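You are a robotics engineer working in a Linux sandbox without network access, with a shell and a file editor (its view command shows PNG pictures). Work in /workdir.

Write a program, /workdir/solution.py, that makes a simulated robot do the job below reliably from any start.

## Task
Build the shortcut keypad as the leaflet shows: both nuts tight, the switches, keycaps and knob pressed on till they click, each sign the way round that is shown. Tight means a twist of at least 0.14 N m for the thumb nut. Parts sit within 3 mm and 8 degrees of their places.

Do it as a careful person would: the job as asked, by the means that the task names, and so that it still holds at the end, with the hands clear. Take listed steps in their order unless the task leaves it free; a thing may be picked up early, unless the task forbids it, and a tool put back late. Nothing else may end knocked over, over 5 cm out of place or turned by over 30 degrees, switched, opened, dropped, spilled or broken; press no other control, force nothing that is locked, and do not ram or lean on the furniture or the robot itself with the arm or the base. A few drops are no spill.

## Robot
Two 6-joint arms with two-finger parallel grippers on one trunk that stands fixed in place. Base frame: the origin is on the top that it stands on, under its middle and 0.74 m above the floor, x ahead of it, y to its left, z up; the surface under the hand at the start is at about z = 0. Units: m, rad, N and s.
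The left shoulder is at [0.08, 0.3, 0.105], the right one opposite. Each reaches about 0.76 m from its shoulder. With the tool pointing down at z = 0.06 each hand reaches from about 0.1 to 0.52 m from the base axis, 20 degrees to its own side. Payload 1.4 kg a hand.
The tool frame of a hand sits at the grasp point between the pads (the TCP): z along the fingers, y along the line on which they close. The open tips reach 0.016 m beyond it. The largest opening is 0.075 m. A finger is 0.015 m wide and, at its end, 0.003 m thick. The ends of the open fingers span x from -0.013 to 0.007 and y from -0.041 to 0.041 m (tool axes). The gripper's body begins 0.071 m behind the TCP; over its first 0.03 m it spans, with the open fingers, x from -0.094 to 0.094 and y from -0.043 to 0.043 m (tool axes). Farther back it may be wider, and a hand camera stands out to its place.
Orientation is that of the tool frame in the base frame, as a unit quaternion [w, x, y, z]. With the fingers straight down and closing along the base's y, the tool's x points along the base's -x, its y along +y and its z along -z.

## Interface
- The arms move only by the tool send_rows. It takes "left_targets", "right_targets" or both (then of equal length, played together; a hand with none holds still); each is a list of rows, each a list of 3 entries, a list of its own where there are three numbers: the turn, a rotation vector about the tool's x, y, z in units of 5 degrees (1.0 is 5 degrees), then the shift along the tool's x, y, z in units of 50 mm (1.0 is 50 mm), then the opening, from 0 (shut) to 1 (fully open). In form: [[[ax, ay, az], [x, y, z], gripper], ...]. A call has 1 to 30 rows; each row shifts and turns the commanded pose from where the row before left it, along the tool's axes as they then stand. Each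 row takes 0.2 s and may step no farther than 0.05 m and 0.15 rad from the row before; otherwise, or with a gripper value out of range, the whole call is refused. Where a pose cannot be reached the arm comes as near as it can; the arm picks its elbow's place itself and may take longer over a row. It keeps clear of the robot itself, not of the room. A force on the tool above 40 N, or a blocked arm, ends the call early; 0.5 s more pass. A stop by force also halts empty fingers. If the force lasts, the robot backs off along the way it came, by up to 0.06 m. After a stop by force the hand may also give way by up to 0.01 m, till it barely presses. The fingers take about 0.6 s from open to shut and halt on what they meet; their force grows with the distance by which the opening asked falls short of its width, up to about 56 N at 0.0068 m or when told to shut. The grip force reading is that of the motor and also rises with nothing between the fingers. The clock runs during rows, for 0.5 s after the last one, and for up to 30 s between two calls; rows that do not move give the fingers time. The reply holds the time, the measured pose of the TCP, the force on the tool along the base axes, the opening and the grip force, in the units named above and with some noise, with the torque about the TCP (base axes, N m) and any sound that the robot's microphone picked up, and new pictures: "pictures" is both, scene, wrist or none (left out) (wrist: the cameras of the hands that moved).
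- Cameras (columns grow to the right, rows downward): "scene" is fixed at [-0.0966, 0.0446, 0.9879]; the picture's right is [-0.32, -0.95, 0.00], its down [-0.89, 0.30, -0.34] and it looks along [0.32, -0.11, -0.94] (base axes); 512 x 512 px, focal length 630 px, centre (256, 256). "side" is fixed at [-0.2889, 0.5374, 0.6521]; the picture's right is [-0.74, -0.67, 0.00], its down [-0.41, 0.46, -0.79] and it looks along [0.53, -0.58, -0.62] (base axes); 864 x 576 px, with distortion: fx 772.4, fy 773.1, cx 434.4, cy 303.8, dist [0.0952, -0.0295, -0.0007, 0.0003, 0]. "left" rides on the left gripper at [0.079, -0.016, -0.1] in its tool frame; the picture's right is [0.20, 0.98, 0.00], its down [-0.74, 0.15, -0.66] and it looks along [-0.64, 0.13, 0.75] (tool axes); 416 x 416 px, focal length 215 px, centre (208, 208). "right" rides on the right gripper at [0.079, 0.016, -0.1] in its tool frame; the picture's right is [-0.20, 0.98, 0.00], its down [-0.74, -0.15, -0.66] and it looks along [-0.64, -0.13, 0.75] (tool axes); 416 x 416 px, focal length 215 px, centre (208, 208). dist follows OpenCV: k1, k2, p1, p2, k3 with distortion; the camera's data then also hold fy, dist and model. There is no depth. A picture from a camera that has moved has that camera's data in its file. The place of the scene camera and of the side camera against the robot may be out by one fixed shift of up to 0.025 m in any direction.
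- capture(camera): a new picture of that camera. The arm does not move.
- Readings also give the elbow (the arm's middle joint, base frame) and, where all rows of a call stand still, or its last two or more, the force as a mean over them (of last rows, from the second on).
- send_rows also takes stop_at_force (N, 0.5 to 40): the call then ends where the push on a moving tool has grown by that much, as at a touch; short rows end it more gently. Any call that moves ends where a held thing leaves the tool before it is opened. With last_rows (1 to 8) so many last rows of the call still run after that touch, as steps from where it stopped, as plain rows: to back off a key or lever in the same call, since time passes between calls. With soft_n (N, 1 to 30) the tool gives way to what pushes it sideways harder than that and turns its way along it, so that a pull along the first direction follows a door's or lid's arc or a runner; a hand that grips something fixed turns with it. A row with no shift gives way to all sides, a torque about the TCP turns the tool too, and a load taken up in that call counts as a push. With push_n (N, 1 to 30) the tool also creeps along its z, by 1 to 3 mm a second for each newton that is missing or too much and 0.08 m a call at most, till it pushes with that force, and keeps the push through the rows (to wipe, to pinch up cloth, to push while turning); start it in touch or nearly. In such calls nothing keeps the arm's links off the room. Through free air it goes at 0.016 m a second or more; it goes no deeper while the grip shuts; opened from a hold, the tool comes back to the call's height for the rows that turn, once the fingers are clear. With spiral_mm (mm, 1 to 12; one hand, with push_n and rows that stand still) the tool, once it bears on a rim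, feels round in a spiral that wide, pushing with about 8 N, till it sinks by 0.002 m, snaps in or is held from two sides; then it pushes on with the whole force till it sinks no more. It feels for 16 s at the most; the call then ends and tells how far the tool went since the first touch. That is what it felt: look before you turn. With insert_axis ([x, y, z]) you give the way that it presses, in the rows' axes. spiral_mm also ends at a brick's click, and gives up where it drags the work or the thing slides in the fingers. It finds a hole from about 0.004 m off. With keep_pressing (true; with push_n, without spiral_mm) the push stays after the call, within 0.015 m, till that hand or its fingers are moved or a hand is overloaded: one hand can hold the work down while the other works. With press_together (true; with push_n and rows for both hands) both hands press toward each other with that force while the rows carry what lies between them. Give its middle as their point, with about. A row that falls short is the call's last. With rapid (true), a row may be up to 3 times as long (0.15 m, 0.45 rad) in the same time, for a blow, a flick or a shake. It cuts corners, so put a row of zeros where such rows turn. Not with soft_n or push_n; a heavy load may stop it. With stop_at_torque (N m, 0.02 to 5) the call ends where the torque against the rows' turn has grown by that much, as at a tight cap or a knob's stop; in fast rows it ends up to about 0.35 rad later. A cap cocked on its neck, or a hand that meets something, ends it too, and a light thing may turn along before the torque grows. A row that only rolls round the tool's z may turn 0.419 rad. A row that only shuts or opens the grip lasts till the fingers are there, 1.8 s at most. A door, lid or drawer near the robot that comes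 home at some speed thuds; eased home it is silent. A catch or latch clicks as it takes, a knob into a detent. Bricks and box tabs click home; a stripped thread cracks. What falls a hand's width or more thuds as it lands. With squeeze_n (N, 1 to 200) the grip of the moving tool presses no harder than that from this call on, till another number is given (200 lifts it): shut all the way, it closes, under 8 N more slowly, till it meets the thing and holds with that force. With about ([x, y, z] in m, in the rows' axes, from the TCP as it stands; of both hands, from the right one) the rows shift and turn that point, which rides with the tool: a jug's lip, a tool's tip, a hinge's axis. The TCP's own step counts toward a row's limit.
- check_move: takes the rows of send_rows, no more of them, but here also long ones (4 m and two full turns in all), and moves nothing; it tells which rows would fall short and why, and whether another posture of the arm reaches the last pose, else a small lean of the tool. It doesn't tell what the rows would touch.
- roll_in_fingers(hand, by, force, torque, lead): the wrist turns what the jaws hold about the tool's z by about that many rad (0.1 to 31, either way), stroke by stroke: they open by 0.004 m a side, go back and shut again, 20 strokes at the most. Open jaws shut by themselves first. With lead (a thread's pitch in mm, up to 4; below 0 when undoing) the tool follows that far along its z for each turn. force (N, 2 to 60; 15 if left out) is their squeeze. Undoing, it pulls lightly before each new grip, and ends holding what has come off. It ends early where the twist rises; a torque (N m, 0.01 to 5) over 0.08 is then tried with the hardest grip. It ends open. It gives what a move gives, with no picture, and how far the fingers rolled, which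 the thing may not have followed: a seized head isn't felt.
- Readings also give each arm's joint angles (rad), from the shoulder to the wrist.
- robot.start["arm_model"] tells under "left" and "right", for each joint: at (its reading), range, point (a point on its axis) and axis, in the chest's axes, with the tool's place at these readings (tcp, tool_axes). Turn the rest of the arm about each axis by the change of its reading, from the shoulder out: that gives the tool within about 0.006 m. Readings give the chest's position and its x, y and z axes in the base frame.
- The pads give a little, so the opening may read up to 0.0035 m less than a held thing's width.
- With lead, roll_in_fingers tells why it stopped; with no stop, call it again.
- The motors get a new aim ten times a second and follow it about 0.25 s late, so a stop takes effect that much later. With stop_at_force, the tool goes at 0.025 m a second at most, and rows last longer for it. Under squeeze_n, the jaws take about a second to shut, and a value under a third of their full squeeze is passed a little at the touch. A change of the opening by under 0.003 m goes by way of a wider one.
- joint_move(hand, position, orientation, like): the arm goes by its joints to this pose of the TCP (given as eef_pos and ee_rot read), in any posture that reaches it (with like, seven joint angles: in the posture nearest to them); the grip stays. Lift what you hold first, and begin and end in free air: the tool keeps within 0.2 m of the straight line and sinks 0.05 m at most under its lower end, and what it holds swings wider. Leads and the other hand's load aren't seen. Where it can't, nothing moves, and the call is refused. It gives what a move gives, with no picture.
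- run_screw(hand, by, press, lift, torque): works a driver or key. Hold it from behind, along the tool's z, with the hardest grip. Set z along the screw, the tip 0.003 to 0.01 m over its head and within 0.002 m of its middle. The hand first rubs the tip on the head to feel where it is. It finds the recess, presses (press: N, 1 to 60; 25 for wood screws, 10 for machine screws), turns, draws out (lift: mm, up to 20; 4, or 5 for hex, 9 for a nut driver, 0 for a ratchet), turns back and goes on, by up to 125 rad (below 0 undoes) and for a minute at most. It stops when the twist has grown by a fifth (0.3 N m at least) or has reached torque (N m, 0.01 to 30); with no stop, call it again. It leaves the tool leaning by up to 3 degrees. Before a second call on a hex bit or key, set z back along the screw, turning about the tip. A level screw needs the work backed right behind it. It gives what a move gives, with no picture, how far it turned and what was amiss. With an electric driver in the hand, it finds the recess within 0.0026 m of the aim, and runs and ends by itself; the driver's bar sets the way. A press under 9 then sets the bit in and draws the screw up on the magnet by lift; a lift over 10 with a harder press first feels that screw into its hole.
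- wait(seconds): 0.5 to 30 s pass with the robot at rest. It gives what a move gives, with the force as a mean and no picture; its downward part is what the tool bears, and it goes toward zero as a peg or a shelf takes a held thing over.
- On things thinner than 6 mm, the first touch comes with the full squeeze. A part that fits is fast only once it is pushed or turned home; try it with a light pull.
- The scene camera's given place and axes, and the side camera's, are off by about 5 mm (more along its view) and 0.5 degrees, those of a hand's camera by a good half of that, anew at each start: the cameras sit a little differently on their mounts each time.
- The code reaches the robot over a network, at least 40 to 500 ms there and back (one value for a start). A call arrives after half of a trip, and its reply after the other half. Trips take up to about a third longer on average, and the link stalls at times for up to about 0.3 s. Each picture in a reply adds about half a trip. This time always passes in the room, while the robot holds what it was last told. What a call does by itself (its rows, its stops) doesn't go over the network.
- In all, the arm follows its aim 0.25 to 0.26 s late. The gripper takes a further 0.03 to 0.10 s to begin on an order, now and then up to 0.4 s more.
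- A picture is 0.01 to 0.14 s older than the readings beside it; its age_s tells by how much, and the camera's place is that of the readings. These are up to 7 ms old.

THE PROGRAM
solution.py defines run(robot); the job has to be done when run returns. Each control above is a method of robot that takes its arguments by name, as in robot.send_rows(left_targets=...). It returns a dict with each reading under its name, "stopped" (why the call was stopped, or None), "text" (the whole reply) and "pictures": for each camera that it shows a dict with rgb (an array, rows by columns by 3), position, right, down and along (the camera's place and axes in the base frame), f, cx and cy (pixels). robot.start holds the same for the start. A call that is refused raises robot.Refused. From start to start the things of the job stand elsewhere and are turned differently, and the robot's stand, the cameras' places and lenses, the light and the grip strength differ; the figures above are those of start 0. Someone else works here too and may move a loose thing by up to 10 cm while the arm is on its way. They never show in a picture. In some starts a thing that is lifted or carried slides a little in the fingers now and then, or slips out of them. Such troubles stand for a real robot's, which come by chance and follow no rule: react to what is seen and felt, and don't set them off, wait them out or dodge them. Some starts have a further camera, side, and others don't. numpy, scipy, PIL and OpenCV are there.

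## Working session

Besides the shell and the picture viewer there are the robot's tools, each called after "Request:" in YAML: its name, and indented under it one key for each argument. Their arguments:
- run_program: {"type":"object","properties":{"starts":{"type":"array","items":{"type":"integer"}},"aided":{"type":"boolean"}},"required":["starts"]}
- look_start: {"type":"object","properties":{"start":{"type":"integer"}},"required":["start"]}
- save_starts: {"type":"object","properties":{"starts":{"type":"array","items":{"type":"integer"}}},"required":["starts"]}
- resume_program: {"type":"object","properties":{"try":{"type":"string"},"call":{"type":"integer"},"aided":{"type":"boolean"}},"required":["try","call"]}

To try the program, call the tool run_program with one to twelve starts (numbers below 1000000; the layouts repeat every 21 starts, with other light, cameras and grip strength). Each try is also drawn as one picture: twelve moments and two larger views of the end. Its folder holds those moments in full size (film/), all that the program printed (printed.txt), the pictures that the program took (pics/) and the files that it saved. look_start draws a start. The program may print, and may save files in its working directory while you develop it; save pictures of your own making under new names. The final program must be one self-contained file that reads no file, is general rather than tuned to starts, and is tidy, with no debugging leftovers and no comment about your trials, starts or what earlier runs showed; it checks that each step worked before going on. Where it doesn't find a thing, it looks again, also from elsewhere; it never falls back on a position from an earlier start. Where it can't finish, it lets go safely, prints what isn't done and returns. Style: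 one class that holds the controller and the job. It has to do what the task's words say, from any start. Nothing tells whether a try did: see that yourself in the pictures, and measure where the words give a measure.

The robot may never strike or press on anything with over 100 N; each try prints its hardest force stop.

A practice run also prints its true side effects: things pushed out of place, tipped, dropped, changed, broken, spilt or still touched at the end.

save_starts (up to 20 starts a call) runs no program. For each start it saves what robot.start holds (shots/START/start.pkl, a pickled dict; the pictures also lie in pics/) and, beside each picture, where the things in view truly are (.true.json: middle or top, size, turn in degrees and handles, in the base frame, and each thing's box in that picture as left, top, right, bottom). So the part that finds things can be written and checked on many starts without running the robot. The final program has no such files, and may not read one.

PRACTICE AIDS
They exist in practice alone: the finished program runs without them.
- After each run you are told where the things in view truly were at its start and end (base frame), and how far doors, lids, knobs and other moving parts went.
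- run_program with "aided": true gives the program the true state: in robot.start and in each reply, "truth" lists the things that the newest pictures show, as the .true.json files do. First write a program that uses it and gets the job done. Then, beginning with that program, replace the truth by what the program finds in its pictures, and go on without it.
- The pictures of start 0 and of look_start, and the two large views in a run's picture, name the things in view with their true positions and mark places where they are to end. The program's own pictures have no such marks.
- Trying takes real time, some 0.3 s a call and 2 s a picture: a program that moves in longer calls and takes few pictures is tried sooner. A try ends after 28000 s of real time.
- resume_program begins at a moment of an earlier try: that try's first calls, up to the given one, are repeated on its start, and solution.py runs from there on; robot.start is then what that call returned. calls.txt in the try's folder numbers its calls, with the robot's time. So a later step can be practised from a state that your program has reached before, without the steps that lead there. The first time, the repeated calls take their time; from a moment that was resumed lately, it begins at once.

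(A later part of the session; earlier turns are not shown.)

```bash
cd /workdir && sed -n 1,300p src/60_handle.py
```

```text
    # ------------------------------------------------------------------ watching the keypad and the hand

    def keypad_shape(self, eye, floor, pivot=np.eye(4)):
        """The edges of the keypad, as far as it is built, that lie above a height and can be seen from a point.
        They are given in a frame on the keypad."""
        shapes = []
        for thing in self.things:
            if thing.slot is not None:
                shape = thing.shape.reshape(-1, 4, 3) @ thing.slot[:3, :3].T
                shape[:, 0] += thing.slot[:3, 3]
                points, shown = carry(self.base.pose, shape[:, 0]), shape[:, 0, 2] > floor
                for other in self.things:
                    if other is not thing and other.pose is not None:
                        box = inv(other.pose @ level(*other.kind.middle))
                        start, way = carry(box, points), (eye - points) @ box[:3, :3].T
                        near, far = np.sort([(side * other.kind.half - start) / way for side in (-1, 1)], 0)
                        shown &= near.max(1).clip(0) > far.min(1)
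                shape[:, 0] -= pivot[:3, 3]
                shapes.append(shape[shown].reshape(-1, 12))
        return np.vstack(shapes)

    def place_keypad(self, pose):
        for thing in self.things:
            if thing.slot is not None:
                thing.pose = pose @ thing.slot

    def ground_keypad(self):
        """Forgets what has been measured of the keypad's height and lean."""
        self.place_keypad(at_height(levelled(self.base.pose), 0))

    def watch_keypad(self, view, reach=0, depth=0.2):
        """Fits the keypad's topmost layer to a picture, from up to so many mm aside and in depth; gives whether
        it is there."""
        floor = max(thing.kind.seat for thing in self.things[:3] if thing.slot is not None)
        pivot = level((inv(self.base.pose) @ view.tool)[0, 3], 0, PLATE.seat + PLATE.top)
        shape = self.keypad_shape(view.camera[:3, 3], floor + MM, pivot)
        if len(shape) < 20:
            return False
        x, y, z, yaw = grid(span(reach, 1.5), span(reach, 1.5), span(depth, 3), span(reach / 4, 1.5))
        poses = levelled(self.base.pose @ pivot) @ level(x * MM, y * MM, z * MM * (depth > 1), yaw * DEG)
        pose, score = self.search([view], shape, poses, [2, 2, depth, 0.4, 0.3, 1], 1.2)
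        self.note('keypad', score, untwist(inv(self.base.pose @ pivot) @ pose) / np.repeat([MM, DEG], 3), view, shape, pose)
        if score > 0.22:
            self.place_keypad(pose @ inv(pivot))
        return score > 0.22

    def visit_keypad(self, arm, tool, depth=0.2):
        """Goes to a pose over the keypad, given in the keypad's frame, and measures the keypad from there."""
        for _ in range(3):
            view = self.travel(arm, self.above(arm, self.base.pose @ tool)[0], look=True)
            if arm.load:
                self.watch_load(view)
            if self.watch_keypad(view, 7.5, depth) or self.watch_keypad(view, 12, 4):
                return view
            whole = Record(**{**vars(self.base), 'shape': self.keypad_shape(self.base.pose[:3, 3] + [0, 0, 0.3], 0)})
            if not self.locate(whole):
                break
            self.place_keypad(whole.pose)
        raise Stuck('the keypad is nowhere to be seen')

    def measure_studs(self, arm, tool):
        """Measures the keypad with an empty hand: from its middle, where both studs show, and from a pose where
        a long part will hide them."""
        arm.opening = 1.0
        middle = frame(tool[:3, :3], [*tool[:2, 0] * 0.02, tool[2, 3] + 0.01])
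        self.ground_keypad()
        views = [self.visit_keypad(arm, middle, 3), self.visit_keypad(arm, tool)]
        floor = 14 * MM if self.board.slot is None else BOARD.seat + MM
        shape = self.keypad_shape(views[0].camera[:3, 3], floor)
        pose = self.track(views, shape, levelled(self.base.pose), [3, 3, 3, 0.6, 0.6, 1], (2, 2, 1.5, 1.5))
        self.note('studs', untwist(inv(self.base.pose) @ pose) / np.repeat([MM, DEG], 3), pose[2, 3] / MM, views[0], shape, pose)
        self.place_keypad(self.track(views[1:], shape, pose, [1, 1, 0.2, 0.1, 0.1, 0.1], (1.5, 1.5)))
        self.note('studs', untwist(inv(pose) @ self.base.pose) / np.repeat([MM, DEG], 3), views[1], shape, self.base.pose)

    def watch_load(self, view, trusted=False):
        """Fits the held part to a picture; it may have slid along the fingers or swung between the pads.  A small
        shift is taken for the picture's own error, unless that is trusted."""
        arm = view.arm
        thing, across = arm.load, level(yaw=heading(inv(arm.hold)))
        pose, long = view.tool @ arm.hold @ across, arm.load.kind.long
        shape = (thing.shape.reshape(-1, 4, 3) @ across[:3, :3]).reshape(-1, 12)
        z, roll, pitch = grid(np.arange(-5 if long else -3, 6), span(6 * long, 2), span(8 * long, 2))
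        pads = level(*(inv(pose) @ view.tool @ level(PAD, 0, TIP - 3 * MM))[:3, 3])
        poses = pose @ pads @ twist(np.c_[0 * z, 0 * z, z * MM, roll * DEG, pitch * DEG, 0 * z]) @ inv(pads)
        spread = [2, 1, 3, 3, 3, 2] if long else [0.5, 0.3, 1, 0.5, 0.7, 0.7]
        fitted = self.search([view], shape, poses, spread)[0]
        change = inv(pose @ pads) @ fitted @ pads
        self.note('load', self.score([view], shape, fitted[None], 0.7)[0], untwist(change) / np.repeat([MM, DEG], 3), view, shape, fitted)
        if norm(change[:3, 3]) < 1.5 * MM and not trusted:
            change = frame(change[:3, :3] if long else np.eye(3), [0, 0, 0])
        thing.pose = pose @ pads @ change @ inv(across @ pads)
        arm.hold = inv(view.tool) @ thing.pose

    @staticmethod
    def deeper(view, pose, depth):
        """The shift that takes a pose so much farther down along the line of sight."""
        sight = (pose - view.camera)[:3, 3]
        return level(*sight * depth / -sight[2])

    # ------------------------------------------------------------------ picking up and putting down

    def lowest_tip(self, arm, tool):
        return carry(tool, self.hand_points(arm.gap)[:8])[:, 2].min()

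    def pick(self, thing, plan):
        """Looks at a part from close by and grips it.  Gives False if it has to be planned anew."""
        arm, kind, planned = plan.arm, thing.kind, thing.pose
        breadth = kind.width * (abs(plan.grasp[:2, 1]).sum() if kind.turns and not kind.long else 1)
        arm.opening = (breadth + OPENING) / FULL_GAP
        view = self.travel(arm, self.above(arm, backed(planned @ plan.grasp, HOVER))[0], look=True)
        if not self.confirm(thing, view):
            thing.tried.append(planned @ plan.grasp)
            self.locate(thing)
            return False
        turned = untwist(inv(planned) @ thing.pose)[3:] / [5, 5, 20]
        if thing.kind is not kind or abs(turned).max() > DEG:
            return False
        thing.tried.append(thing.pose @ plan.grasp)
        if not self.in_reach(arm, thing.pose @ plan.grasp, {}, 0.6 * plan.margin):
            return False
        self.straddle(thing, plan, view)
        self.centre(thing, plan)
        self.grip(arm, 0, squeeze_n=FIRM)
        self.note('gap', arm.gap / MM, (inv(self.tool(arm)) @ thing.pose - plan.hold)[:3, 3] / MM)
        if not kind.width - 3.5 * MM < arm.gap < (kind.width if plan.final else breadth) + 1.5 * MM:
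            raise Mishap('the fingers missed the %s' % thing.name)
        arm.load, arm.hold = thing, self.settled(inv(self.tool(arm)) @ thing.pose, plan.hold, kind)
        thing.origin, thing.tried = thing.pose, []
        self.move(arm, backed(self.tool(arm), HOVER), pace=0.5)
        return True

    def straddle(self, thing, plan, view):
        """Brings the open fingers down beside a part, and feels how deep it lies."""
        arm, kind, grasp = plan.arm, thing.kind, thing.pose @ plan.grasp
        clear = backed(grasp, min(kind.top - self.lowest_tip(arm, plan.grasp) + 6 * MM, 18 * MM))
        self.move(arm, clear)
        self.trim(arm, clear, 2 * MM, 4 * MM)
        self.move(arm, backed(grasp, 3 * MM), pace=0.3)
        if kind is not PLATE:
            floor = thing.pose @ level(kind.handle, 0, kind.floor)
            for depth in np.arange(0, 13, 3) * MM:
                self.press(arm, level(z=floor[2, 3] - depth - self.lowest_tip(arm, grasp)) @ grasp, 4, pace=0.09)
                push = self.reply[arm.name + '_wrist_force'][2]
                if push > 3.3 or self.fell_short():
                    break
            sunk = floor[2, 3] - self.lowest_tip(arm, self.tool(arm)) - GIVE * push
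            self.note('felt', sunk / MM, depth / MM, push, (self.tool(arm) - grasp)[:2, 3] / MM)
            if abs(sunk) > 9 * MM or push < 2.5:
                raise Mishap('the fingers do not come down beside the %s' % thing.name)
            thing.pose = self.deeper(view, floor, sunk) @ thing.pose
            self.move(arm, thing.pose @ plan.grasp, pace=0.3)

    def centre(self, thing, plan):
        """Moves the open fingers till a picture shows the part midway between them."""
        arm, kind = plan.arm, thing.kind
        spread = [2, 2, 2 if kind is PLATE else 0.3, *([2, 1, 1] if kind.long else [0.1, 0.1, 3])]
        tolerance = np.array([8, 5, 4] if kind is PLATE else [2.6 if plan.final else 4, 4.5, 2.6]) * MM
        for _ in range(3):
            expected, grasp = thing.pose, thing.pose @ plan.grasp
            grasp = level(z=max(-self.lowest_tip(arm, grasp), 0) * (kind is PLATE)) @ grasp
            self.trim(arm, grasp, 1.5 * MM, (0.9 if kind is SWITCH else 1.5) * MM, lever=kind.half[0])
            view = self.send(arm, [arm.aim], free=False, look=True)
            poses = expected @ level(*grid(span(3, 1), span(3, 1)) * MM)
            thing.pose, score = self.search([view], thing.shape, poses, spread)
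            miss = untwist(inv(thing.pose @ inv(expected) @ grasp) @ view.tool)
            self.note('before', score, miss / np.repeat([MM, DEG], 3), view, thing.shape, thing.pose)
            if score < 0.15 or norm(miss[3:5]) > 8 * DEG:
                break
            if (abs(miss[:3]) < tolerance).all():
                return
        raise Mishap('the %s is not between the fingers' % thing.name)

    @staticmethod
    def settled(found, planned, kind):
        """Where a part comes to lie in the hand when the pads have centred it and set it straight."""
        handle = level(kind.handle, 0, kind.tips + 4 * MM) if kind is not PLATE else level(inv(planned)[0, 3])
        shift = (found @ handle - planned @ handle)[:3, 3] * [1, 0, 1]
        return frame(np.eye(3), shift) @ planned

    def release(self, arm, room=10 * MM):
        """Takes the push off and opens the fingers."""
        arm.load, arm.opening = None, min((arm.gap + room) / FULL_GAP, 1)
        self.send(arm, [arm.motor], free=False)

    def withdraw(self, arm):
        self.move(arm, backed(self.tool(arm), 25 * MM), pace=0.4, squeeze_n=FIRM)

    def set_down(self, thing, goal, arm):
        """Puts the held part on the table."""
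        tool = goal @ inv(arm.hold)
        self.travel(arm, self.above(arm, tool, 15 * MM)[0])
        self.press(arm, tool, 6)
        self.send(arm, [arm.motor], free=False)
        self.let_fall(arm)
        if goal[2, 2] < 0.5:
            vars(thing).update(vars(thing.forms[0]))
        self.release(arm)
        self.withdraw(arm)

    def put_aside(self, arm):
        """Lifts the held part and puts it down on a free spot, or else where it was taken from."""
        self.withdraw(arm)
        spots = np.array([*self.free_spots(arm.load), arm.load.origin])
        tools = spots @ inv(arm.hold)
        efforts = self.effort(arm, arm.load, tools, 6 * MM)
        best = next((i for i in np.argsort(efforts) if efforts[i] < 20 and self.in_reach(arm, tools[i], {}, MM)), -1)
        self.set_down(arm.load, spots[best], arm)

    def let_fall(self, arm):
        """Takes the held part to lie on the table beneath the hand."""
        middle = self.tool(arm) @ arm.hold @ level(*arm.load.kind.middle)
        arm.load.pose = at_height(levelled(middle), 0)

    # ------------------------------------------------------------------ putting parts on the keypad

    def touch(self, arm, spot, gap=0.0):
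        """Brings the empty fingertips down on a spot of the keypad, whose depth a picture leaves in doubt;
        gives whether they have met it at about the right height, and draws them back if not."""
        arm.opening = gap / FULL_GAP
        for _ in range(2):
            view = self.visit_keypad(arm, at_height(spot, max(LOOKOUT, spot[2, 3] + 18 * MM)) @ inv(TIPS))
            goal = self.base.pose @ spot
            self.hover(arm, TIPS, goal, 8 * MM, pace=0.5)
            self.trim(arm, goal, 1.2 * MM, 4 * MM, TIPS, 8 * MM)
            sunk = self.descend(arm, TIPS, goal[2, 3], 7 * MM)
            if abs(sunk) < 7 * MM:
                self.place_keypad(self.deeper(view, goal, sunk) @ self.base.pose)
                return True
            self.withdraw(arm)
            self.ground_keypad()
        return False

    def feel_keypad(self, thing, arm, yaw):
        """Feels how high the keypad stands, on a broad face at or beside a small part's place."""
        spot, gap = level(thing.x, 0, PLATE.seat + PLATE.top, yaw), 22 * MM
        if thing.kind is CAP:
            spot, gap = at_height(spot, CAP.entry), 0
        elif thing.kind is KNOB:
            spot, gap = level(SLOTS[4] * MM, 0, CAP.seat + CAP.top, yaw), 0
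        if not self.touch(arm, spot, gap):
            raise Mishap('the keypad is not felt where the %s belongs' % thing.name)
        self.withdraw(arm)

    def held(self, arm):
        """The pose of the held part on the keypad."""
        return inv(self.base.pose) @ self.tool(arm) @ arm.hold

    def bear(self, arm, pose, force, aside=(0, 0), **options):
        """Presses the held part toward a pose on the keypad."""
        tool = self.base.pose @ pose @ inv(arm.hold)
        view = self.press(arm, tool, force, aside=self.base.pose[:2, :2] @ aside, **options)
        self.note('bear', force, untwist(inv(pose) @ self.held(arm)) / np.repeat([MM, DEG], 3), self.reply[arm.name + '_wrist_force'][2])
        return view

    def align(self, arm, pose):
        """Brings the held part's leading point to where it would sink onto a pose on the keypad."""
        kind = arm.load.kind
        lead, rise = arm.hold @ level(kind.lead), (8 if kind.long else 6) * MM
        view = self.hover(arm, lead, self.base.pose @ pose, rise, pace=0.5, look=not kind.long)
        if view:
            arm.load.pose = view.tool @ arm.hold
            self.watch_keypad(view)
        self.trim(arm, self.base.pose @ pose, 0.4 * MM, 0.4 * rise, lead, rise, kind.lever)
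        self.note('aligned', untwist(inv(pose) @ self.held(arm) @ level(kind.lead)) / np.repeat([MM, DEG], 3))

    def slide_in(self, arm, aim, way):
        """Dips one corner of a leaning switch into its hole, slides it into the hole's corner and sets it
        upright; gives whether it has gone in."""
        leaning = at_height(aim, SWITCH.entry)
        leaning[:3, :3] = turn(np.cross([0, 0, LEAN], [*way, 0])) @ aim[:3, :3]
        self.align(arm, level(*way * -2.4 * MM) @ leaning)
        self.sink(arm, arm.hold, (self.base.pose @ leaning)[2, 3], 2)
        self.bear(arm, at_height(leaning, 23 * MM), 1.5, 3 * way)
        self.bear(arm, at_height(aim, 22 * MM), 1, 0.5 * way)
        self.bear(arm, level(*self.held(arm)[:2, 3], aim[2, 3], heading(aim)), SWITCH.force)
        return 'snap' in self.sounds or self.held(arm)[2, 3] + GIVE * SWITCH.force < 22 * MM

    def slip_on(self, arm, aim):
        """Lowers the held part over its stud, stem or shaft for as long as it follows; gives whether it has
        gone on."""
        kind = arm.load.kind
        entry, lead = at_height(aim, kind.entry) @ twist([kind.lead, 0, 0, 0, kind.dip, 0]), arm.hold @ level(kind.lead)
        self.align(arm, entry)
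        sunk = self.descend(arm, lead, (self.base.pose @ (aim if kind is CAP else entry))[2, 3], 4 * MM)
        self.note('sunk', untwist(inv(entry) @ self.held(arm) @ level(kind.lead)) / np.repeat([MM, DEG], 3), self.reply[arm.name + '_finger_force'])
        if sunk < 2.5 * MM and kind not in (CAP, KNOB):
            return False
        if kind.long:
            return self.thread(arm, heading(aim))
        if 'snap' not in self.sounds:
            self.bear(arm, level(*self.held(arm)[:2, 3], kind.seat, heading(aim)), kind.force)
        sunk = kind.entry - self.held(arm)[2, 3] - GIVE * kind.force
        return 'snap' in self.sounds or (sunk > 4 * MM and kind is not CAP)

    def thread(self, arm, yaw):
        """Lowers a long part that has found one stud, and swings it from side to side till the other end has
        found its own; gives whether both ends have gone down over their studs."""
        kind, lead = arm.load.kind, level(arm.load.kind.lead)
```

```bash
cd /workdir && sed -n 300,543p src/60_handle.py; cat src/70_job.py
```

```text
        def lower(height, force):
            pose = level(*(self.held(arm) @ lead)[:2, 3], height, yaw) @ inv(lead)
            self.watch_load(self.bear(arm, pose, force, look=True))
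            ends = carry(self.held(arm), np.outer(STUDS, [MM, 0, 0]))
            self.note('ends', ends.ravel() / MM)
            return ends[:, 2].max() < height + 5 * MM, np.ptp(ends[:, 1]) < 12 * MM

        for swing in (0.03, 0.045, 0.06, 0):
            down, straight = lower(kind.entry - 10 * MM, 1)
            if down:
                return straight and all(lower(kind.seat, kind.force))
            if swing:
                spin = np.linalg.solve(self.jacobian(arm, arm.link, arm.hold @ lead), [0, 0, 0, 0, 0, swing])
                self.send(arm, arm.aim + np.outer(np.sin(np.linspace(0, 4 * np.pi, 29)), spin), free=False)
        return False

    @staticmethod
    def likeliest(misses, sight, bias):
        """The likeliest spot for a part's hole that misses have not ruled out.  Pictures leave most doubt along
        the camera's line of sight, and a bias along it."""
        spots = grid(span(4.5, 0.25), span(4.5, 0.25)).T
        chance = (1 + ((spots[:, 0] - bias) / 3) ** 2 + (spots[:, 1] / 2) ** 2) ** -3
        spots = spots @ turn([0, 0, -sight])[:2, :2] * MM
        for spot, weight in misses:
            chance *= 1 - weight * np.exp(-0.5 * (norm(spots - spot, axis=1) / (0.7 * MM)) ** 2)
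        return spots[chance.argmax()]

    def ease_grip(self, arm):
        """Holds a keycap so lightly that it can settle on its switch without levering that out."""
        self.grip(arm, 0, squeeze_n=LIGHT)

    def mount(self, thing, slot, arm):
        """Brings the held part over its place and offers it, a little aside each time, till it goes in."""
        kind, lookout = thing.kind, at_height(slot, LOOKOUT) @ inv(arm.hold)
        if kind.long:
            self.watch_load(self.travel(arm, self.above(arm, self.base.pose @ lookout)[0], look=True), trusted=True)
        else:
            self.visit_keypad(arm, lookout)
        if kind is CAP:
            self.ease_grip(arm)
        self.sounds, misses = [], []
        for way in np.tile(DIAGONALS, (4 if kind.long else 2, 1)):
            spot = self.likeliest(misses, heading(lookout), kind is BOARD)
            aim = level(*spot) @ slot
            if self.slide_in(arm, aim, way) if kind is SWITCH else self.slip_on(arm, aim):
                break
            misses += [(spot, 0.35), (((self.held(arm) - slot) @ level(kind.lead))[:2, 3], 0.85)]
            self.send(arm, [arm.motor], free=False)
            clear = level(*self.held(arm)[:2, 3], kind.entry + 8 * MM, heading(slot))
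            self.watch_load(self.move(arm, self.base.pose @ clear @ inv(arm.hold), look=True, pace=0.3))
        else:
            raise Mishap('the %s does not go in' % thing.name)
        if kind is not CAP:
            self.send(arm, [arm.motor], free=False)
        self.note('eased', untwist(inv(slot) @ self.held(arm)) / np.repeat([MM, DEG], 3), 'tool', lookout[:2, :2].T @ ((self.held(arm) - slot) @ level(kind.lead))[:2, 3] / MM, self.sounds)
        self.release(arm, (22 if kind in (SWITCH, CAP, KNOB) else 10) * MM)
        thing.slot, thing.pose = slot, self.base.pose @ slot
        self.withdraw(arm)
        self.note('left', self.sounds)

    def press_home(self, thing):
        """Presses on a part of the keypad with the fingertips; gives whether it stood as high as it should."""
        spots = level(thing.x, 0, thing.kind.seat + thing.kind.top, np.arange(0, 360, 15) * DEG)
        tools, verdicts = self.base.pose @ spots @ inv(TIPS), {}
        options = [(cost + (arm is not self.busy) + 3 * abs(spot[1, 0]), arm, spot, tool) for arm in self.arms
                   for cost, spot, tool in zip(self.effort(arm, thing, tools, -thing.kind.width), spots, tools)]
        for cost, arm, spot, tool in sorted(options, key=lambda option: option[0]):
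            if cost < np.inf and self.in_reach(arm, tool, verdicts, 3 * MM):
                break
        else:
            raise Stuck('no hand can press on the %s' % thing.name)
        clicks = self.clicks
        if not self.touch(arm, spot):
            return False
        for force in (13, 19):
            if self.clicks == clicks:
                self.press(arm, self.tool(arm), force)
        self.send(arm, [arm.motor], free=False)
        self.withdraw(arm)
        self.note('pressed', thing.name, self.clicks, self.sounds)
        return True

    def unlatched(self):
        """How many parts on the keypad have not clicked, or have sprung out again."""
        return max(sum(thing.slot is not None for thing in self.things[5:]) - self.clicks, 0)

    def make_fast(self):
        """Presses on the parts of the keypad, the newest first, till all have clicked.  Switches spring out where
        the nuts clamp the plate off its middle, so the nuts are eased while the switches set it right."""
        parts = [thing for thing in reversed(self.things[5:]) if thing.slot is not None]
        parts.sort(key=lambda thing: thing.done)
        caps, sprung = [thing for thing in parts if thing.kind is CAP], self.sprung
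        self.note('make_fast', self.unlatched(), sprung)
        for nut in self.nuts:
            if nut.done and sprung > bool(caps):
                self.loosen(nut)
        bare = [thing for thing in parts if thing in caps or all(thing.x != cap.x for cap in caps)]
        for thing in bare[:1] + (bare if sprung else []) + bare[:1]:
            if not self.press_home(thing):
                break
            if self.unlatched() and sprung and thing in caps:
                return self.take_off(thing)
            if not self.unlatched() or self.sprung > sprung:
                return
        thing.slot, thing.done, thing.upset = None, False, True
        raise Mishap('the %s does not sit in its place' % thing.name)

    def grip_cap(self, cap):
        """Grips a keycap where it sits on the keypad; gives the arm."""
        plan = self.plan(cap)
        arm = plan.arm
        if not self.touch(arm, level(cap.x, 0, CAP.seat + CAP.top, heading(cap.slot @ plan.grasp @ TIPS))):
            raise Mishap('the %s is not felt in its place' % cap.name)
        self.move(arm, backed(self.tool(arm), 8 * MM), pace=0.3)
        self.grip(arm, CAP.width + OPENING)
        self.move(arm, cap.pose @ plan.grasp, pace=0.3)
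        self.trim(arm, cap.pose @ plan.grasp, MM, MM)
        self.grip(arm, 0, squeeze_n=FIRM)
        arm.hold = self.settled(inv(self.tool(arm)) @ cap.pose, plan.hold, CAP)
        return arm

    def take_off(self, cap):
        """Pulls a keycap off a switch that has come loose beneath it, as that will not click through the cap.  A
        slight twist wedges the switch in the plate meanwhile."""
        arm = self.grip_cap(cap)
        for yaw in np.array([8, -8, 7, -7, 9, -9]) * DEG:
            self.sounds = []
            for pose in level(0, 0, np.array([0, 6, 4]) * MM, np.array([yaw, yaw, 0])):
                self.move(arm, cap.pose @ pose @ inv(arm.hold), pace=0.3, free=False)
                self.note('pull', yaw / DEG, untwist(inv(cap.slot) @ self.held(arm))[[2, 5]] / [MM, DEG], self.reply[arm.name + '_ft_torque'][2], self.sounds)
            if self.sounds[-1:] == ['pop']:
                arm.load, cap.slot, cap.done = cap, None, False
                next(thing for thing in self.things[5:] if thing.x == cap.x).done = False
                return self.put_aside(arm)
            self.bear(arm, cap.slot, SWITCH.force)
        raise Mishap('the %s does not come off its loose switch' % cap.name)

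    # ------------------------------------------------------------------ the nuts

    def stroke_poses(self, nut, height, yaws):
        return self.base.pose @ level(nut.x, 0, height, yaws) @ inv(TIPS)

    def stroke_range(self, nut):
        """The arm with the longest run of turns, clockwise from above, in which it can work on a nut."""
        yaws, options = -np.arange(72) * 5 * DEG, []
        tools = self.stroke_poses(nut, 0.028, yaws)
        for arm in self.arms:
            joints, efforts = self.solve(arm, tools)[0], self.effort(arm, nut, tools, OPENING)
            for count, start in itertools.product((35, 28, 21, 14), range(0, 72, 2)):
                window = (start + np.arange(count)) % 72
                if abs(np.diff(joints[window, 5])).max() < 1:
                    cost = efforts[window].max() + 150 / count + (arm is not self.busy)
                    options.append((cost, arm, joints[window[::3]], yaws[start] + yaws[:count]))
        for cost, arm, path, window in sorted(options, key=lambda option: option[0]):
            self.make_way(arm)
            path = np.vstack([np.linspace(arm.aim, self.hub(path[0]), 4)[1:], path])
            if cost < np.inf and self.allowed(arm, path):
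                self.note('window', arm.name, len(window), cost)
                return arm, window
        raise Stuck('no hand can turn the %s' % nut.name)

    def sweep(self, arm, nut, height, yaws, **options):
        """Turns the hand about a nut."""
        joints = self.solve(arm, self.stroke_poses(nut, height, yaws))[0]
        ahead = np.tanh(np.gradient(joints, axis=0) / 0.01) * (SLIDE + BACKLASH)
        self.send(arm, (joints + ahead)[1:], **options)

    def turn_to(self, arm, nut, height, yaws, yaw, **options):
        """Turns the hand about a nut as fast as it goes; gives how far it has turned clockwise."""
        start = self.stroke_angle(arm, yaws)
        self.sweep(arm, nut, height, np.linspace(start, yaw, int(abs(yaw - start) / (22 * DEG)) + 2), rapid=True, **options)
        return start - self.stroke_angle(arm, yaws)

    def stroke_angle(self, arm, yaws):
        return yaws.mean() + wrap(heading(inv(self.base.pose) @ self.tool(arm) @ DOWN) - yaws.mean())

    def draw_tight(self, arm, nut, yaws):
        """Turns a nut on in small steps with a firm grip; gives whether the twist has reached its mark."""
        start, twists = min(yaws.mean() + 45 * DEG, yaws[0]), [0]
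        self.turn_to(arm, nut, 0.030, yaws, start)
        self.grip(arm, 0, squeeze_n=FIRM)
        for yaw in np.arange(start, max(start - 100 * DEG, yaws[-1]) + 5 * DEG, -5 * DEG):
            self.sweep(arm, nut, 0.028, yaw - np.array([0, 2.5, 5]) * DEG, free=False)
            twists.append(self.reply[arm.name + '_ft_torque'][2])
            if np.mean(twists[-2:]) > TIGHT:
                break
        self.note('draw', np.array(twists) * 100, arm.gap / MM)
        self.release(arm, 12 * MM)
        return np.mean(twists[-2:]) > TIGHT

    def reach_round(self, nut):
        """Brings open fingers round a nut on its stud; gives the arm and the turns in which it can work."""
        arm, yaws = self.stroke_range(nut)
        if not self.touch(arm, level(nut.x, 0, nut.slot[2, 3] + NUT.top, yaws.mean())):
            nut.slot = nut.slot if nut.turned else None
            raise Mishap('the %s is not on its stud' % nut.name)
        over = self.stroke_poses(nut, 0.049, yaws.mean())
        self.move(arm, over, pace=0.3)
        self.grip(arm, NUT.width + 12 * MM)
        self.trim(arm, over, 1.5 * MM, 4 * MM)
        self.move(arm, self.stroke_poses(nut, 0.032, yaws.mean()), pace=0.5)
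        return arm, yaws

    def tighten(self, nut):
        """Runs a nut down its stud stroke by stroke, and then draws it tight."""
        arm, yaws = self.reach_round(nut)
        limit = nut.turned + 10
        while nut.turned < limit:
            height = max(0.032 - nut.turned * 0.5 * MM, 0.029)
            self.turn_to(arm, nut, height, yaws, yaws[0])
            self.grip(arm, 0, squeeze_n=10)
            if arm.gap < NUT.width - 5 * MM:
                nut.slot = nut.slot if nut.turned else None
                raise Mishap('the %s is not on its stud' % nut.name)
            nut.turned += self.turn_to(arm, nut, height, yaws, yaws[-1], free=False, stop_at_torque=0.1) / (2 * np.pi)
            stopped = self.reply['stopped']
            self.note('stroke', nut.turned, arm.gap / MM, self.reply[arm.name + '_ft_torque'][2] * 100, bool(stopped))
            self.release(arm, 12 * MM)
            if (stopped or nut.turned > 6.5) and self.draw_tight(arm, nut, yaws):
                nut.slot, nut.done = at_height(nut.slot, PLATE.seat + PLATE.top), True
                return self.withdraw(arm)
        raise Stuck('the %s does not get tight' % nut.name)

    def loosen(self, nut):
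        """Turns a nut back till it is clear of the plate, slowly at first and with the hardest grip."""
        eased = 0
        for _ in range(6):
            arm, yaws = self.reach_round(nut)
            start, nut.done = max(yaws.mean() - 45 * DEG, yaws[-1]), False
            self.turn_to(arm, nut, 0.030, yaws, start)
            self.trim(arm, self.stroke_poses(nut, 0.029, start), 1.2 * MM, 2 * MM)
            self.grip(arm, 0, squeeze_n=200)
            self.sweep(arm, nut, 0.029, start + np.arange(0, 41, 4) * DEG, free=False, stop_at_torque=1)
            if not self.reply['stopped']:
                self.turn_to(arm, nut, 0.029, yaws, yaws[0], free=False, stop_at_torque=1)
            if not self.reply['stopped'] and arm.gap > NUT.width - 5 * MM:
                eased += yaws[0] - start
            self.note('loosen', eased / DEG, arm.gap / MM, self.reply['stopped'])
            self.release(arm, 12 * MM)
            self.withdraw(arm)
            if eased > 110 * DEG:
                return
        raise Stuck('the %s does not come loose' % nut.name)

    # ------------------------------------------------------------------ the job

    def bring(self, thing):
        """Takes a part from where it lies to its place, or one step nearer."""
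        if thing.pose is None and not self.locate(thing):
            raise Stuck('the %s is nowhere to be seen' % thing.name)
        plan = self.plan(thing)
        slot = inv(self.base.pose) @ plan.goal
        if plan.final and thing.kind.long:
            self.measure_studs(plan.arm, at_height(slot, LOOKOUT) @ inv(plan.hold))
        elif plan.final:
            self.feel_keypad(thing, plan.arm, heading(slot @ inv(plan.hold) @ TIPS))
        if self.unlatched() or not self.pick(thing, plan):
            return
        if plan.final:
            self.mount(thing, slot, plan.arm)
        else:
            self.set_down(thing, plan.goal, plan.arm)

    def recover(self, thing):
        """After a mishap: puts down what is still held, or lets go and looks where the part has got to."""
        arm, thing.upset = self.busy, True
        if arm and arm.load and arm.gap > arm.load.kind.width - 5 * MM:
            return self.put_aside(arm)
        if arm:
            if arm.load:
                self.let_fall(arm)
            self.release(arm, max(thing.kind.width + 10 * MM - arm.gap, 0))
            self.withdraw(arm)
        if thing.slot is None:
            self.locate(thing)

    def fit(self, thing):
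        """Takes a part one step further, once all that is on the keypad has clicked."""
        if self.unlatched():
            return self.make_fast()
        self.sprung = 0
        if thing.slot is None:
            self.bring(thing)
        elif thing.kind is NUT:
            self.tighten(thing)
        else:
            thing.done = True

    def build(self):
        """Works on the first part that isn't done till there is none, and tries again after mishaps."""
        tries, upset = Counter(), None
        while upset or not all(thing.done for thing in self.things):
            thing = upset or next(thing for thing in self.things if not thing.done)
            if not tries[thing.name]: self.note('checkpoint', thing.name)  # DEV
            tries[thing.name] += 1
            if tries[thing.name] > 30:
                raise Stuck('the %s could not be fitted' % thing.name)
            try:
                self.recover(thing) if upset else self.fit(thing)
                upset = None
                if all(other.done for other in self.things):
                    self.stand_clear()
                    self.things[-1].done = not self.unlatched()
            except Mishap as mishap:
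                self.note('MISHAP', str(mishap)[:110], self.sounds)
                print('Trying again:', mishap)
                upset = thing

    def stand_clear(self):
        """Puts down or lets go of what is held, and takes the hand away."""
        arm = self.busy
        if arm and arm.load:
            self.recover(arm.load)
        elif arm and self.tool(arm)[2, 3] < LOOKOUT + TIP:
            self.release(arm)
            self.withdraw(arm)
        if self.busy:
            self.travel(self.busy, PARK)

    def work(self):
        try:
            self.survey()
            self.find_parts()
            self.build()
        except (Stuck, Mishap) as trouble:
            self.note('STUCK', trouble)
            print('Stopped:', trouble)
        try:
            self.stand_clear()
        except (Stuck, Mishap) as trouble:
            print('The hands are not clear:', trouble)
        missing = [thing.name for thing in self.things if not thing.done]
        print('Not done: ' + ', '.join(missing) if missing else 'The keypad is built.')
        self.note('DONE' if not missing else 'FAILED')


def run(robot):
    KeypadBuilder(robot).work()
```

```bash
cd /workdir && head -150 runs/067_start211/log.txt | grep -v trim | cut -c1-200
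```

```text
30 74s agreeing 0.53
30 74s checkpoint board
34 103s plan board True right True 3.3 0.00 2 10.0 [121.5 -70.5]
36 109s keypad 0.41 [0.3 -1.9 -4.5 2.2 -0.2 0.2] #0
38 112s keypad 0.35 [0.2 0.5 -0.1 -1.4 -0.2 -1.2] #1
38 112s studs [0.5 0.5 -0.5 0.2 0.1 -0.3] -5.2 #2
38 112s studs [-0.1 -0.0 -0.0 0.0 0.0 -0.0] #3
40 118s confirm board 0.38 [-0.4 0.0 0.9] 0 #4 | z10-28 t0
44 123s felt 1.4 0.00 3.5 [-1.0 -3.1]
46 125s before 0.30 [-0.9 -0.2 1.0 1.0 0.3 0.0] #5
47 127s gap 11.1 [-0.0 0.5 -0.1] | z5-40 t5
51 136s load 0.45 [1.4 0.1 -1.3 -0.9 -3.9 -0.4] #6 | z48-77 t3
54 139s aligned [0.8 -0.3 5.5 -0.5 -1.2 0.0] | z38-60 t2
55 141s descend 4.8 4.0 1.7
55 141s sunk [-0.3 -0.2 -5.0 -0.2 0.6 -0.0] 36.0 | z30-56 t3
56 143s bear 1 [0.4 -0.5 0.0 -0.2 0.2 0.1] 1.5
56 143s load 0.44 [0.1 -0.1 0.4 1.6 -5.7 -0.1] #7 | z21-56 t5
56 143s ends [-95.9 -0.7 42.8 93.1 -0.7 23.4] | z21-56 t5
58 152s bear 1 [0.3 -1.0 -2.8 0.0 0.3 0.5] -0.70
58 152s load 0.45 [0.1 -0.1 0.2 -0.4 -0.6 0.3] #8 | z20-41 t1
58 152s ends [-96.5 -3.8 26.3 93.4 -1.3 23.4] | z20-41 t1
59 154s bear 5 [-0.6 -1.4 2.2 0.1 0.5 0.6] 10.6
59 154s load 0.44 [0.0 -0.1 0.0 -0.2 -1.2 0.1] #9 | z18-36 t0
59 154s ends [-97.2 -4.0 24.3 92.7 -1.7 18.7] | z18-36 t0
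61 157s load 0.47 [0.0 -0.1 -0.0 -0.2 -0.1 0.0] #10 | z35-60 t2
72 167s aligned [2.0 1.0 10.3 -0.5 -1.1 0.0] | z41-65 t2
74 170s descend -0.02 6.5 5.7
74 170s sunk [-0.8 1.3 -0.6 0.0 1.8 -0.0] 36.0 | z37-55 t1
76 173s load 0.46 [0.2 -0.1 0.3 0.3 1.1 -0.3] #11 | z36-64 t2
85 181s aligned [2.4 -0.3 10.4 -0.6 -1.7 -0.3] | z39-65 t2
87 184s descend 8.6 6.5 0.50
87 184s sunk [0.5 -0.7 -8.6 -0.1 1.9 -0.4] 35.8 | z26-56 t3
88 186s bear 1 [0.5 0.9 1.8 -0.2 0.4 -0.1] 1.8
88 186s load 0.43 [-0.1 -0.0 -0.4 0.2 -5.2 -0.3] #12 | z22-56 t4
88 186s ends [-96.1 1.2 43.7 93.0 -0.2 25.1] | z22-56 t4
90 195s bear 1 [-0.2 -0.2 -1.0 -0.3 0.4 0.4] 0.10
90 195s load 0.44 [-0.4 -0.2 -0.4 0.4 -0.1 0.6] #13 | z20-42 t1
90 195s ends [-97.0 -3.7 26.9 93.0 -0.5 25.3] | z20-42 t1
91 197s bear 5 [-0.5 -1.5 2.4 -0.7 0.4 0.8] 8.4
91 197s load 0.44 [-0.3 -0.0 -0.6 -0.9 -1.3 -0.1] #14 | z18-36 t0
91 197s ends [-97.6 -3.1 24.7 92.3 -0.5 19.0] | z18-36 t0
93 200s load 0.46 [-0.3 -0.0 -0.8 -0.5 -0.1 0.1] #15 | z37-61 t2
99 205s aligned [1.8 -0.5 7.8 -0.5 -1.7 -0.2] | z36-62 t2
100 207s descend -1.8 4.0 6.0
100 207s sunk [0.5 -0.9 1.3 -0.3 -0.1 -0.3] 36.2 | z37-56 t1
102 209s load 0.46 [-0.3 0.0 -0.9 -0.2 -0.4 -0.2] #16 | z39-64 t2
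108 215s aligned [1.5 -0.4 7.1 -0.5 -1.0 -0.6] | z37-62 t2
109 217s descend 5.1 4.0 0.20
109 217s sunk [-1.1 -0.1 -5.2 -0.0 1.3 -0.6] 35.8 | z29-56 t3
110 218s bear 1 [0.2 1.1 -0.2 -0.0 0.3 -0.0] 2.0
110 218s load 0.41 [-0.4 -0.3 -1.0 1.8 -6.4 -0.1] #17 | z19-56 t5
110 218s ends [-96.7 0.8 44.7 92.0 0.1 22.6] | z19-56 t5
112 228s bear 1 [-0.3 -1.4 -0.9 -1.0 0.0 0.5] -0.20
112 228s load 0.42 [-0.9 -0.1 -1.4 -1.3 0.1 0.5] #18 | z18-42 t2
112 228s ends [-96.9 -3.4 24.4 93.0 -0.2 24.8] | z18-42 t2
113 230s bear 5 [-0.8 -1.9 1.6 -0.8 0.2 0.8] 10.9
113 230s load 0.42 [-0.1 0.1 -0.1 -0.3 -1.5 0.0] #19 | z18-37 t1
113 230s ends [-97.9 -3.5 24.0 92.0 -0.7 18.3] | z18-37 t1
115 233s load 0.44 [-0.1 0.0 -0.2 -0.4 -0.0 0.1] #20 | z39-63 t2
122 240s aligned [1.6 -0.1 7.8 -0.3 -1.6 -0.1] | z37-63 t2
123 242s descend -1.4 4.0 3.6
123 242s sunk [2.4 -0.3 1.1 -0.1 -0.3 0.0] 36.3 | z37-55 t1
125 244s load 0.44 [-0.1 0.0 -0.3 0.0 -0.3 -0.4] #21 | z39-64 t2
136 254s aligned [1.4 0.2 6.3 -0.7 -1.3 -0.0] | z37-61 t2
137 256s descend -1.3 4.0 6.2
137 256s sunk [0.9 1.0 0.6 -0.8 -0.2 0.2] 35.9 | z36-56 t2
139 258s load 0.44 [-0.1 -0.0 -0.3 0.1 -0.3 -0.1] #22 | z38-61 t2
144 262s aligned [1.0 0.0 5.7 -0.3 -1.2 -0.2] | z37-60 t2
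145 264s descend 4.7 4.0 0.60
145 264s sunk [0.1 -0.7 -4.7 0.1 0.5 -0.4] 35.8 | z29-56 t2
146 266s bear 1 [0.1 1.0 -0.0 -0.0 0.5 -0.0] 0.60
146 266s load 0.44 [-0.7 -0.1 -0.8 1.5 -5.6 -0.2] #23 | z19-56 t5
146 266s ends [-96.9 1.3 43.0 92.1 0.3 22.8] | z19-56 t5
148 275s bear 1 [0.4 0.3 0.6 0.0 -0.1 -0.1] 0.40
148 275s load 0.44 [-1.3 -0.0 -1.4 0.1 -6.0 -0.2] #24 | z21-56 t5
148 275s ends [-96.2 0.8 42.2 92.8 -0.1 22.8] | z21-56 t5
150 284s bear 1 [0.6 0.8 -0.3 0.5 0.2 0.0] 0.10
150 284s load 0.44 [-0.5 -0.1 -0.5 -0.2 -5.8 0.0] #25 | z20-56 t5
150 284s ends [-96.7 -0.4 42.7 92.2 -0.1 22.7] | z20-56 t5
152 293s bear 1 [0.8 1.2 0.0 0.3 -0.0 0.1] 0.40
152 293s load 0.42 [-1.1 0.0 -1.0 -0.2 -6.0 -0.2] #26 | z21-56 t5
152 293s ends [-97.4 0.2 43.2 91.6 -0.0 23.3] | z21-56 t5
154 296s load 0.42 [-1.0 0.0 -0.9 -0.2 -0.0 0.0] #27 | z39-62 t2
161 302s aligned [1.2 -0.5 7.1 -0.3 -1.6 -0.3] | z37-61 t2
162 304s descend -2.0 4.0 9.4
```

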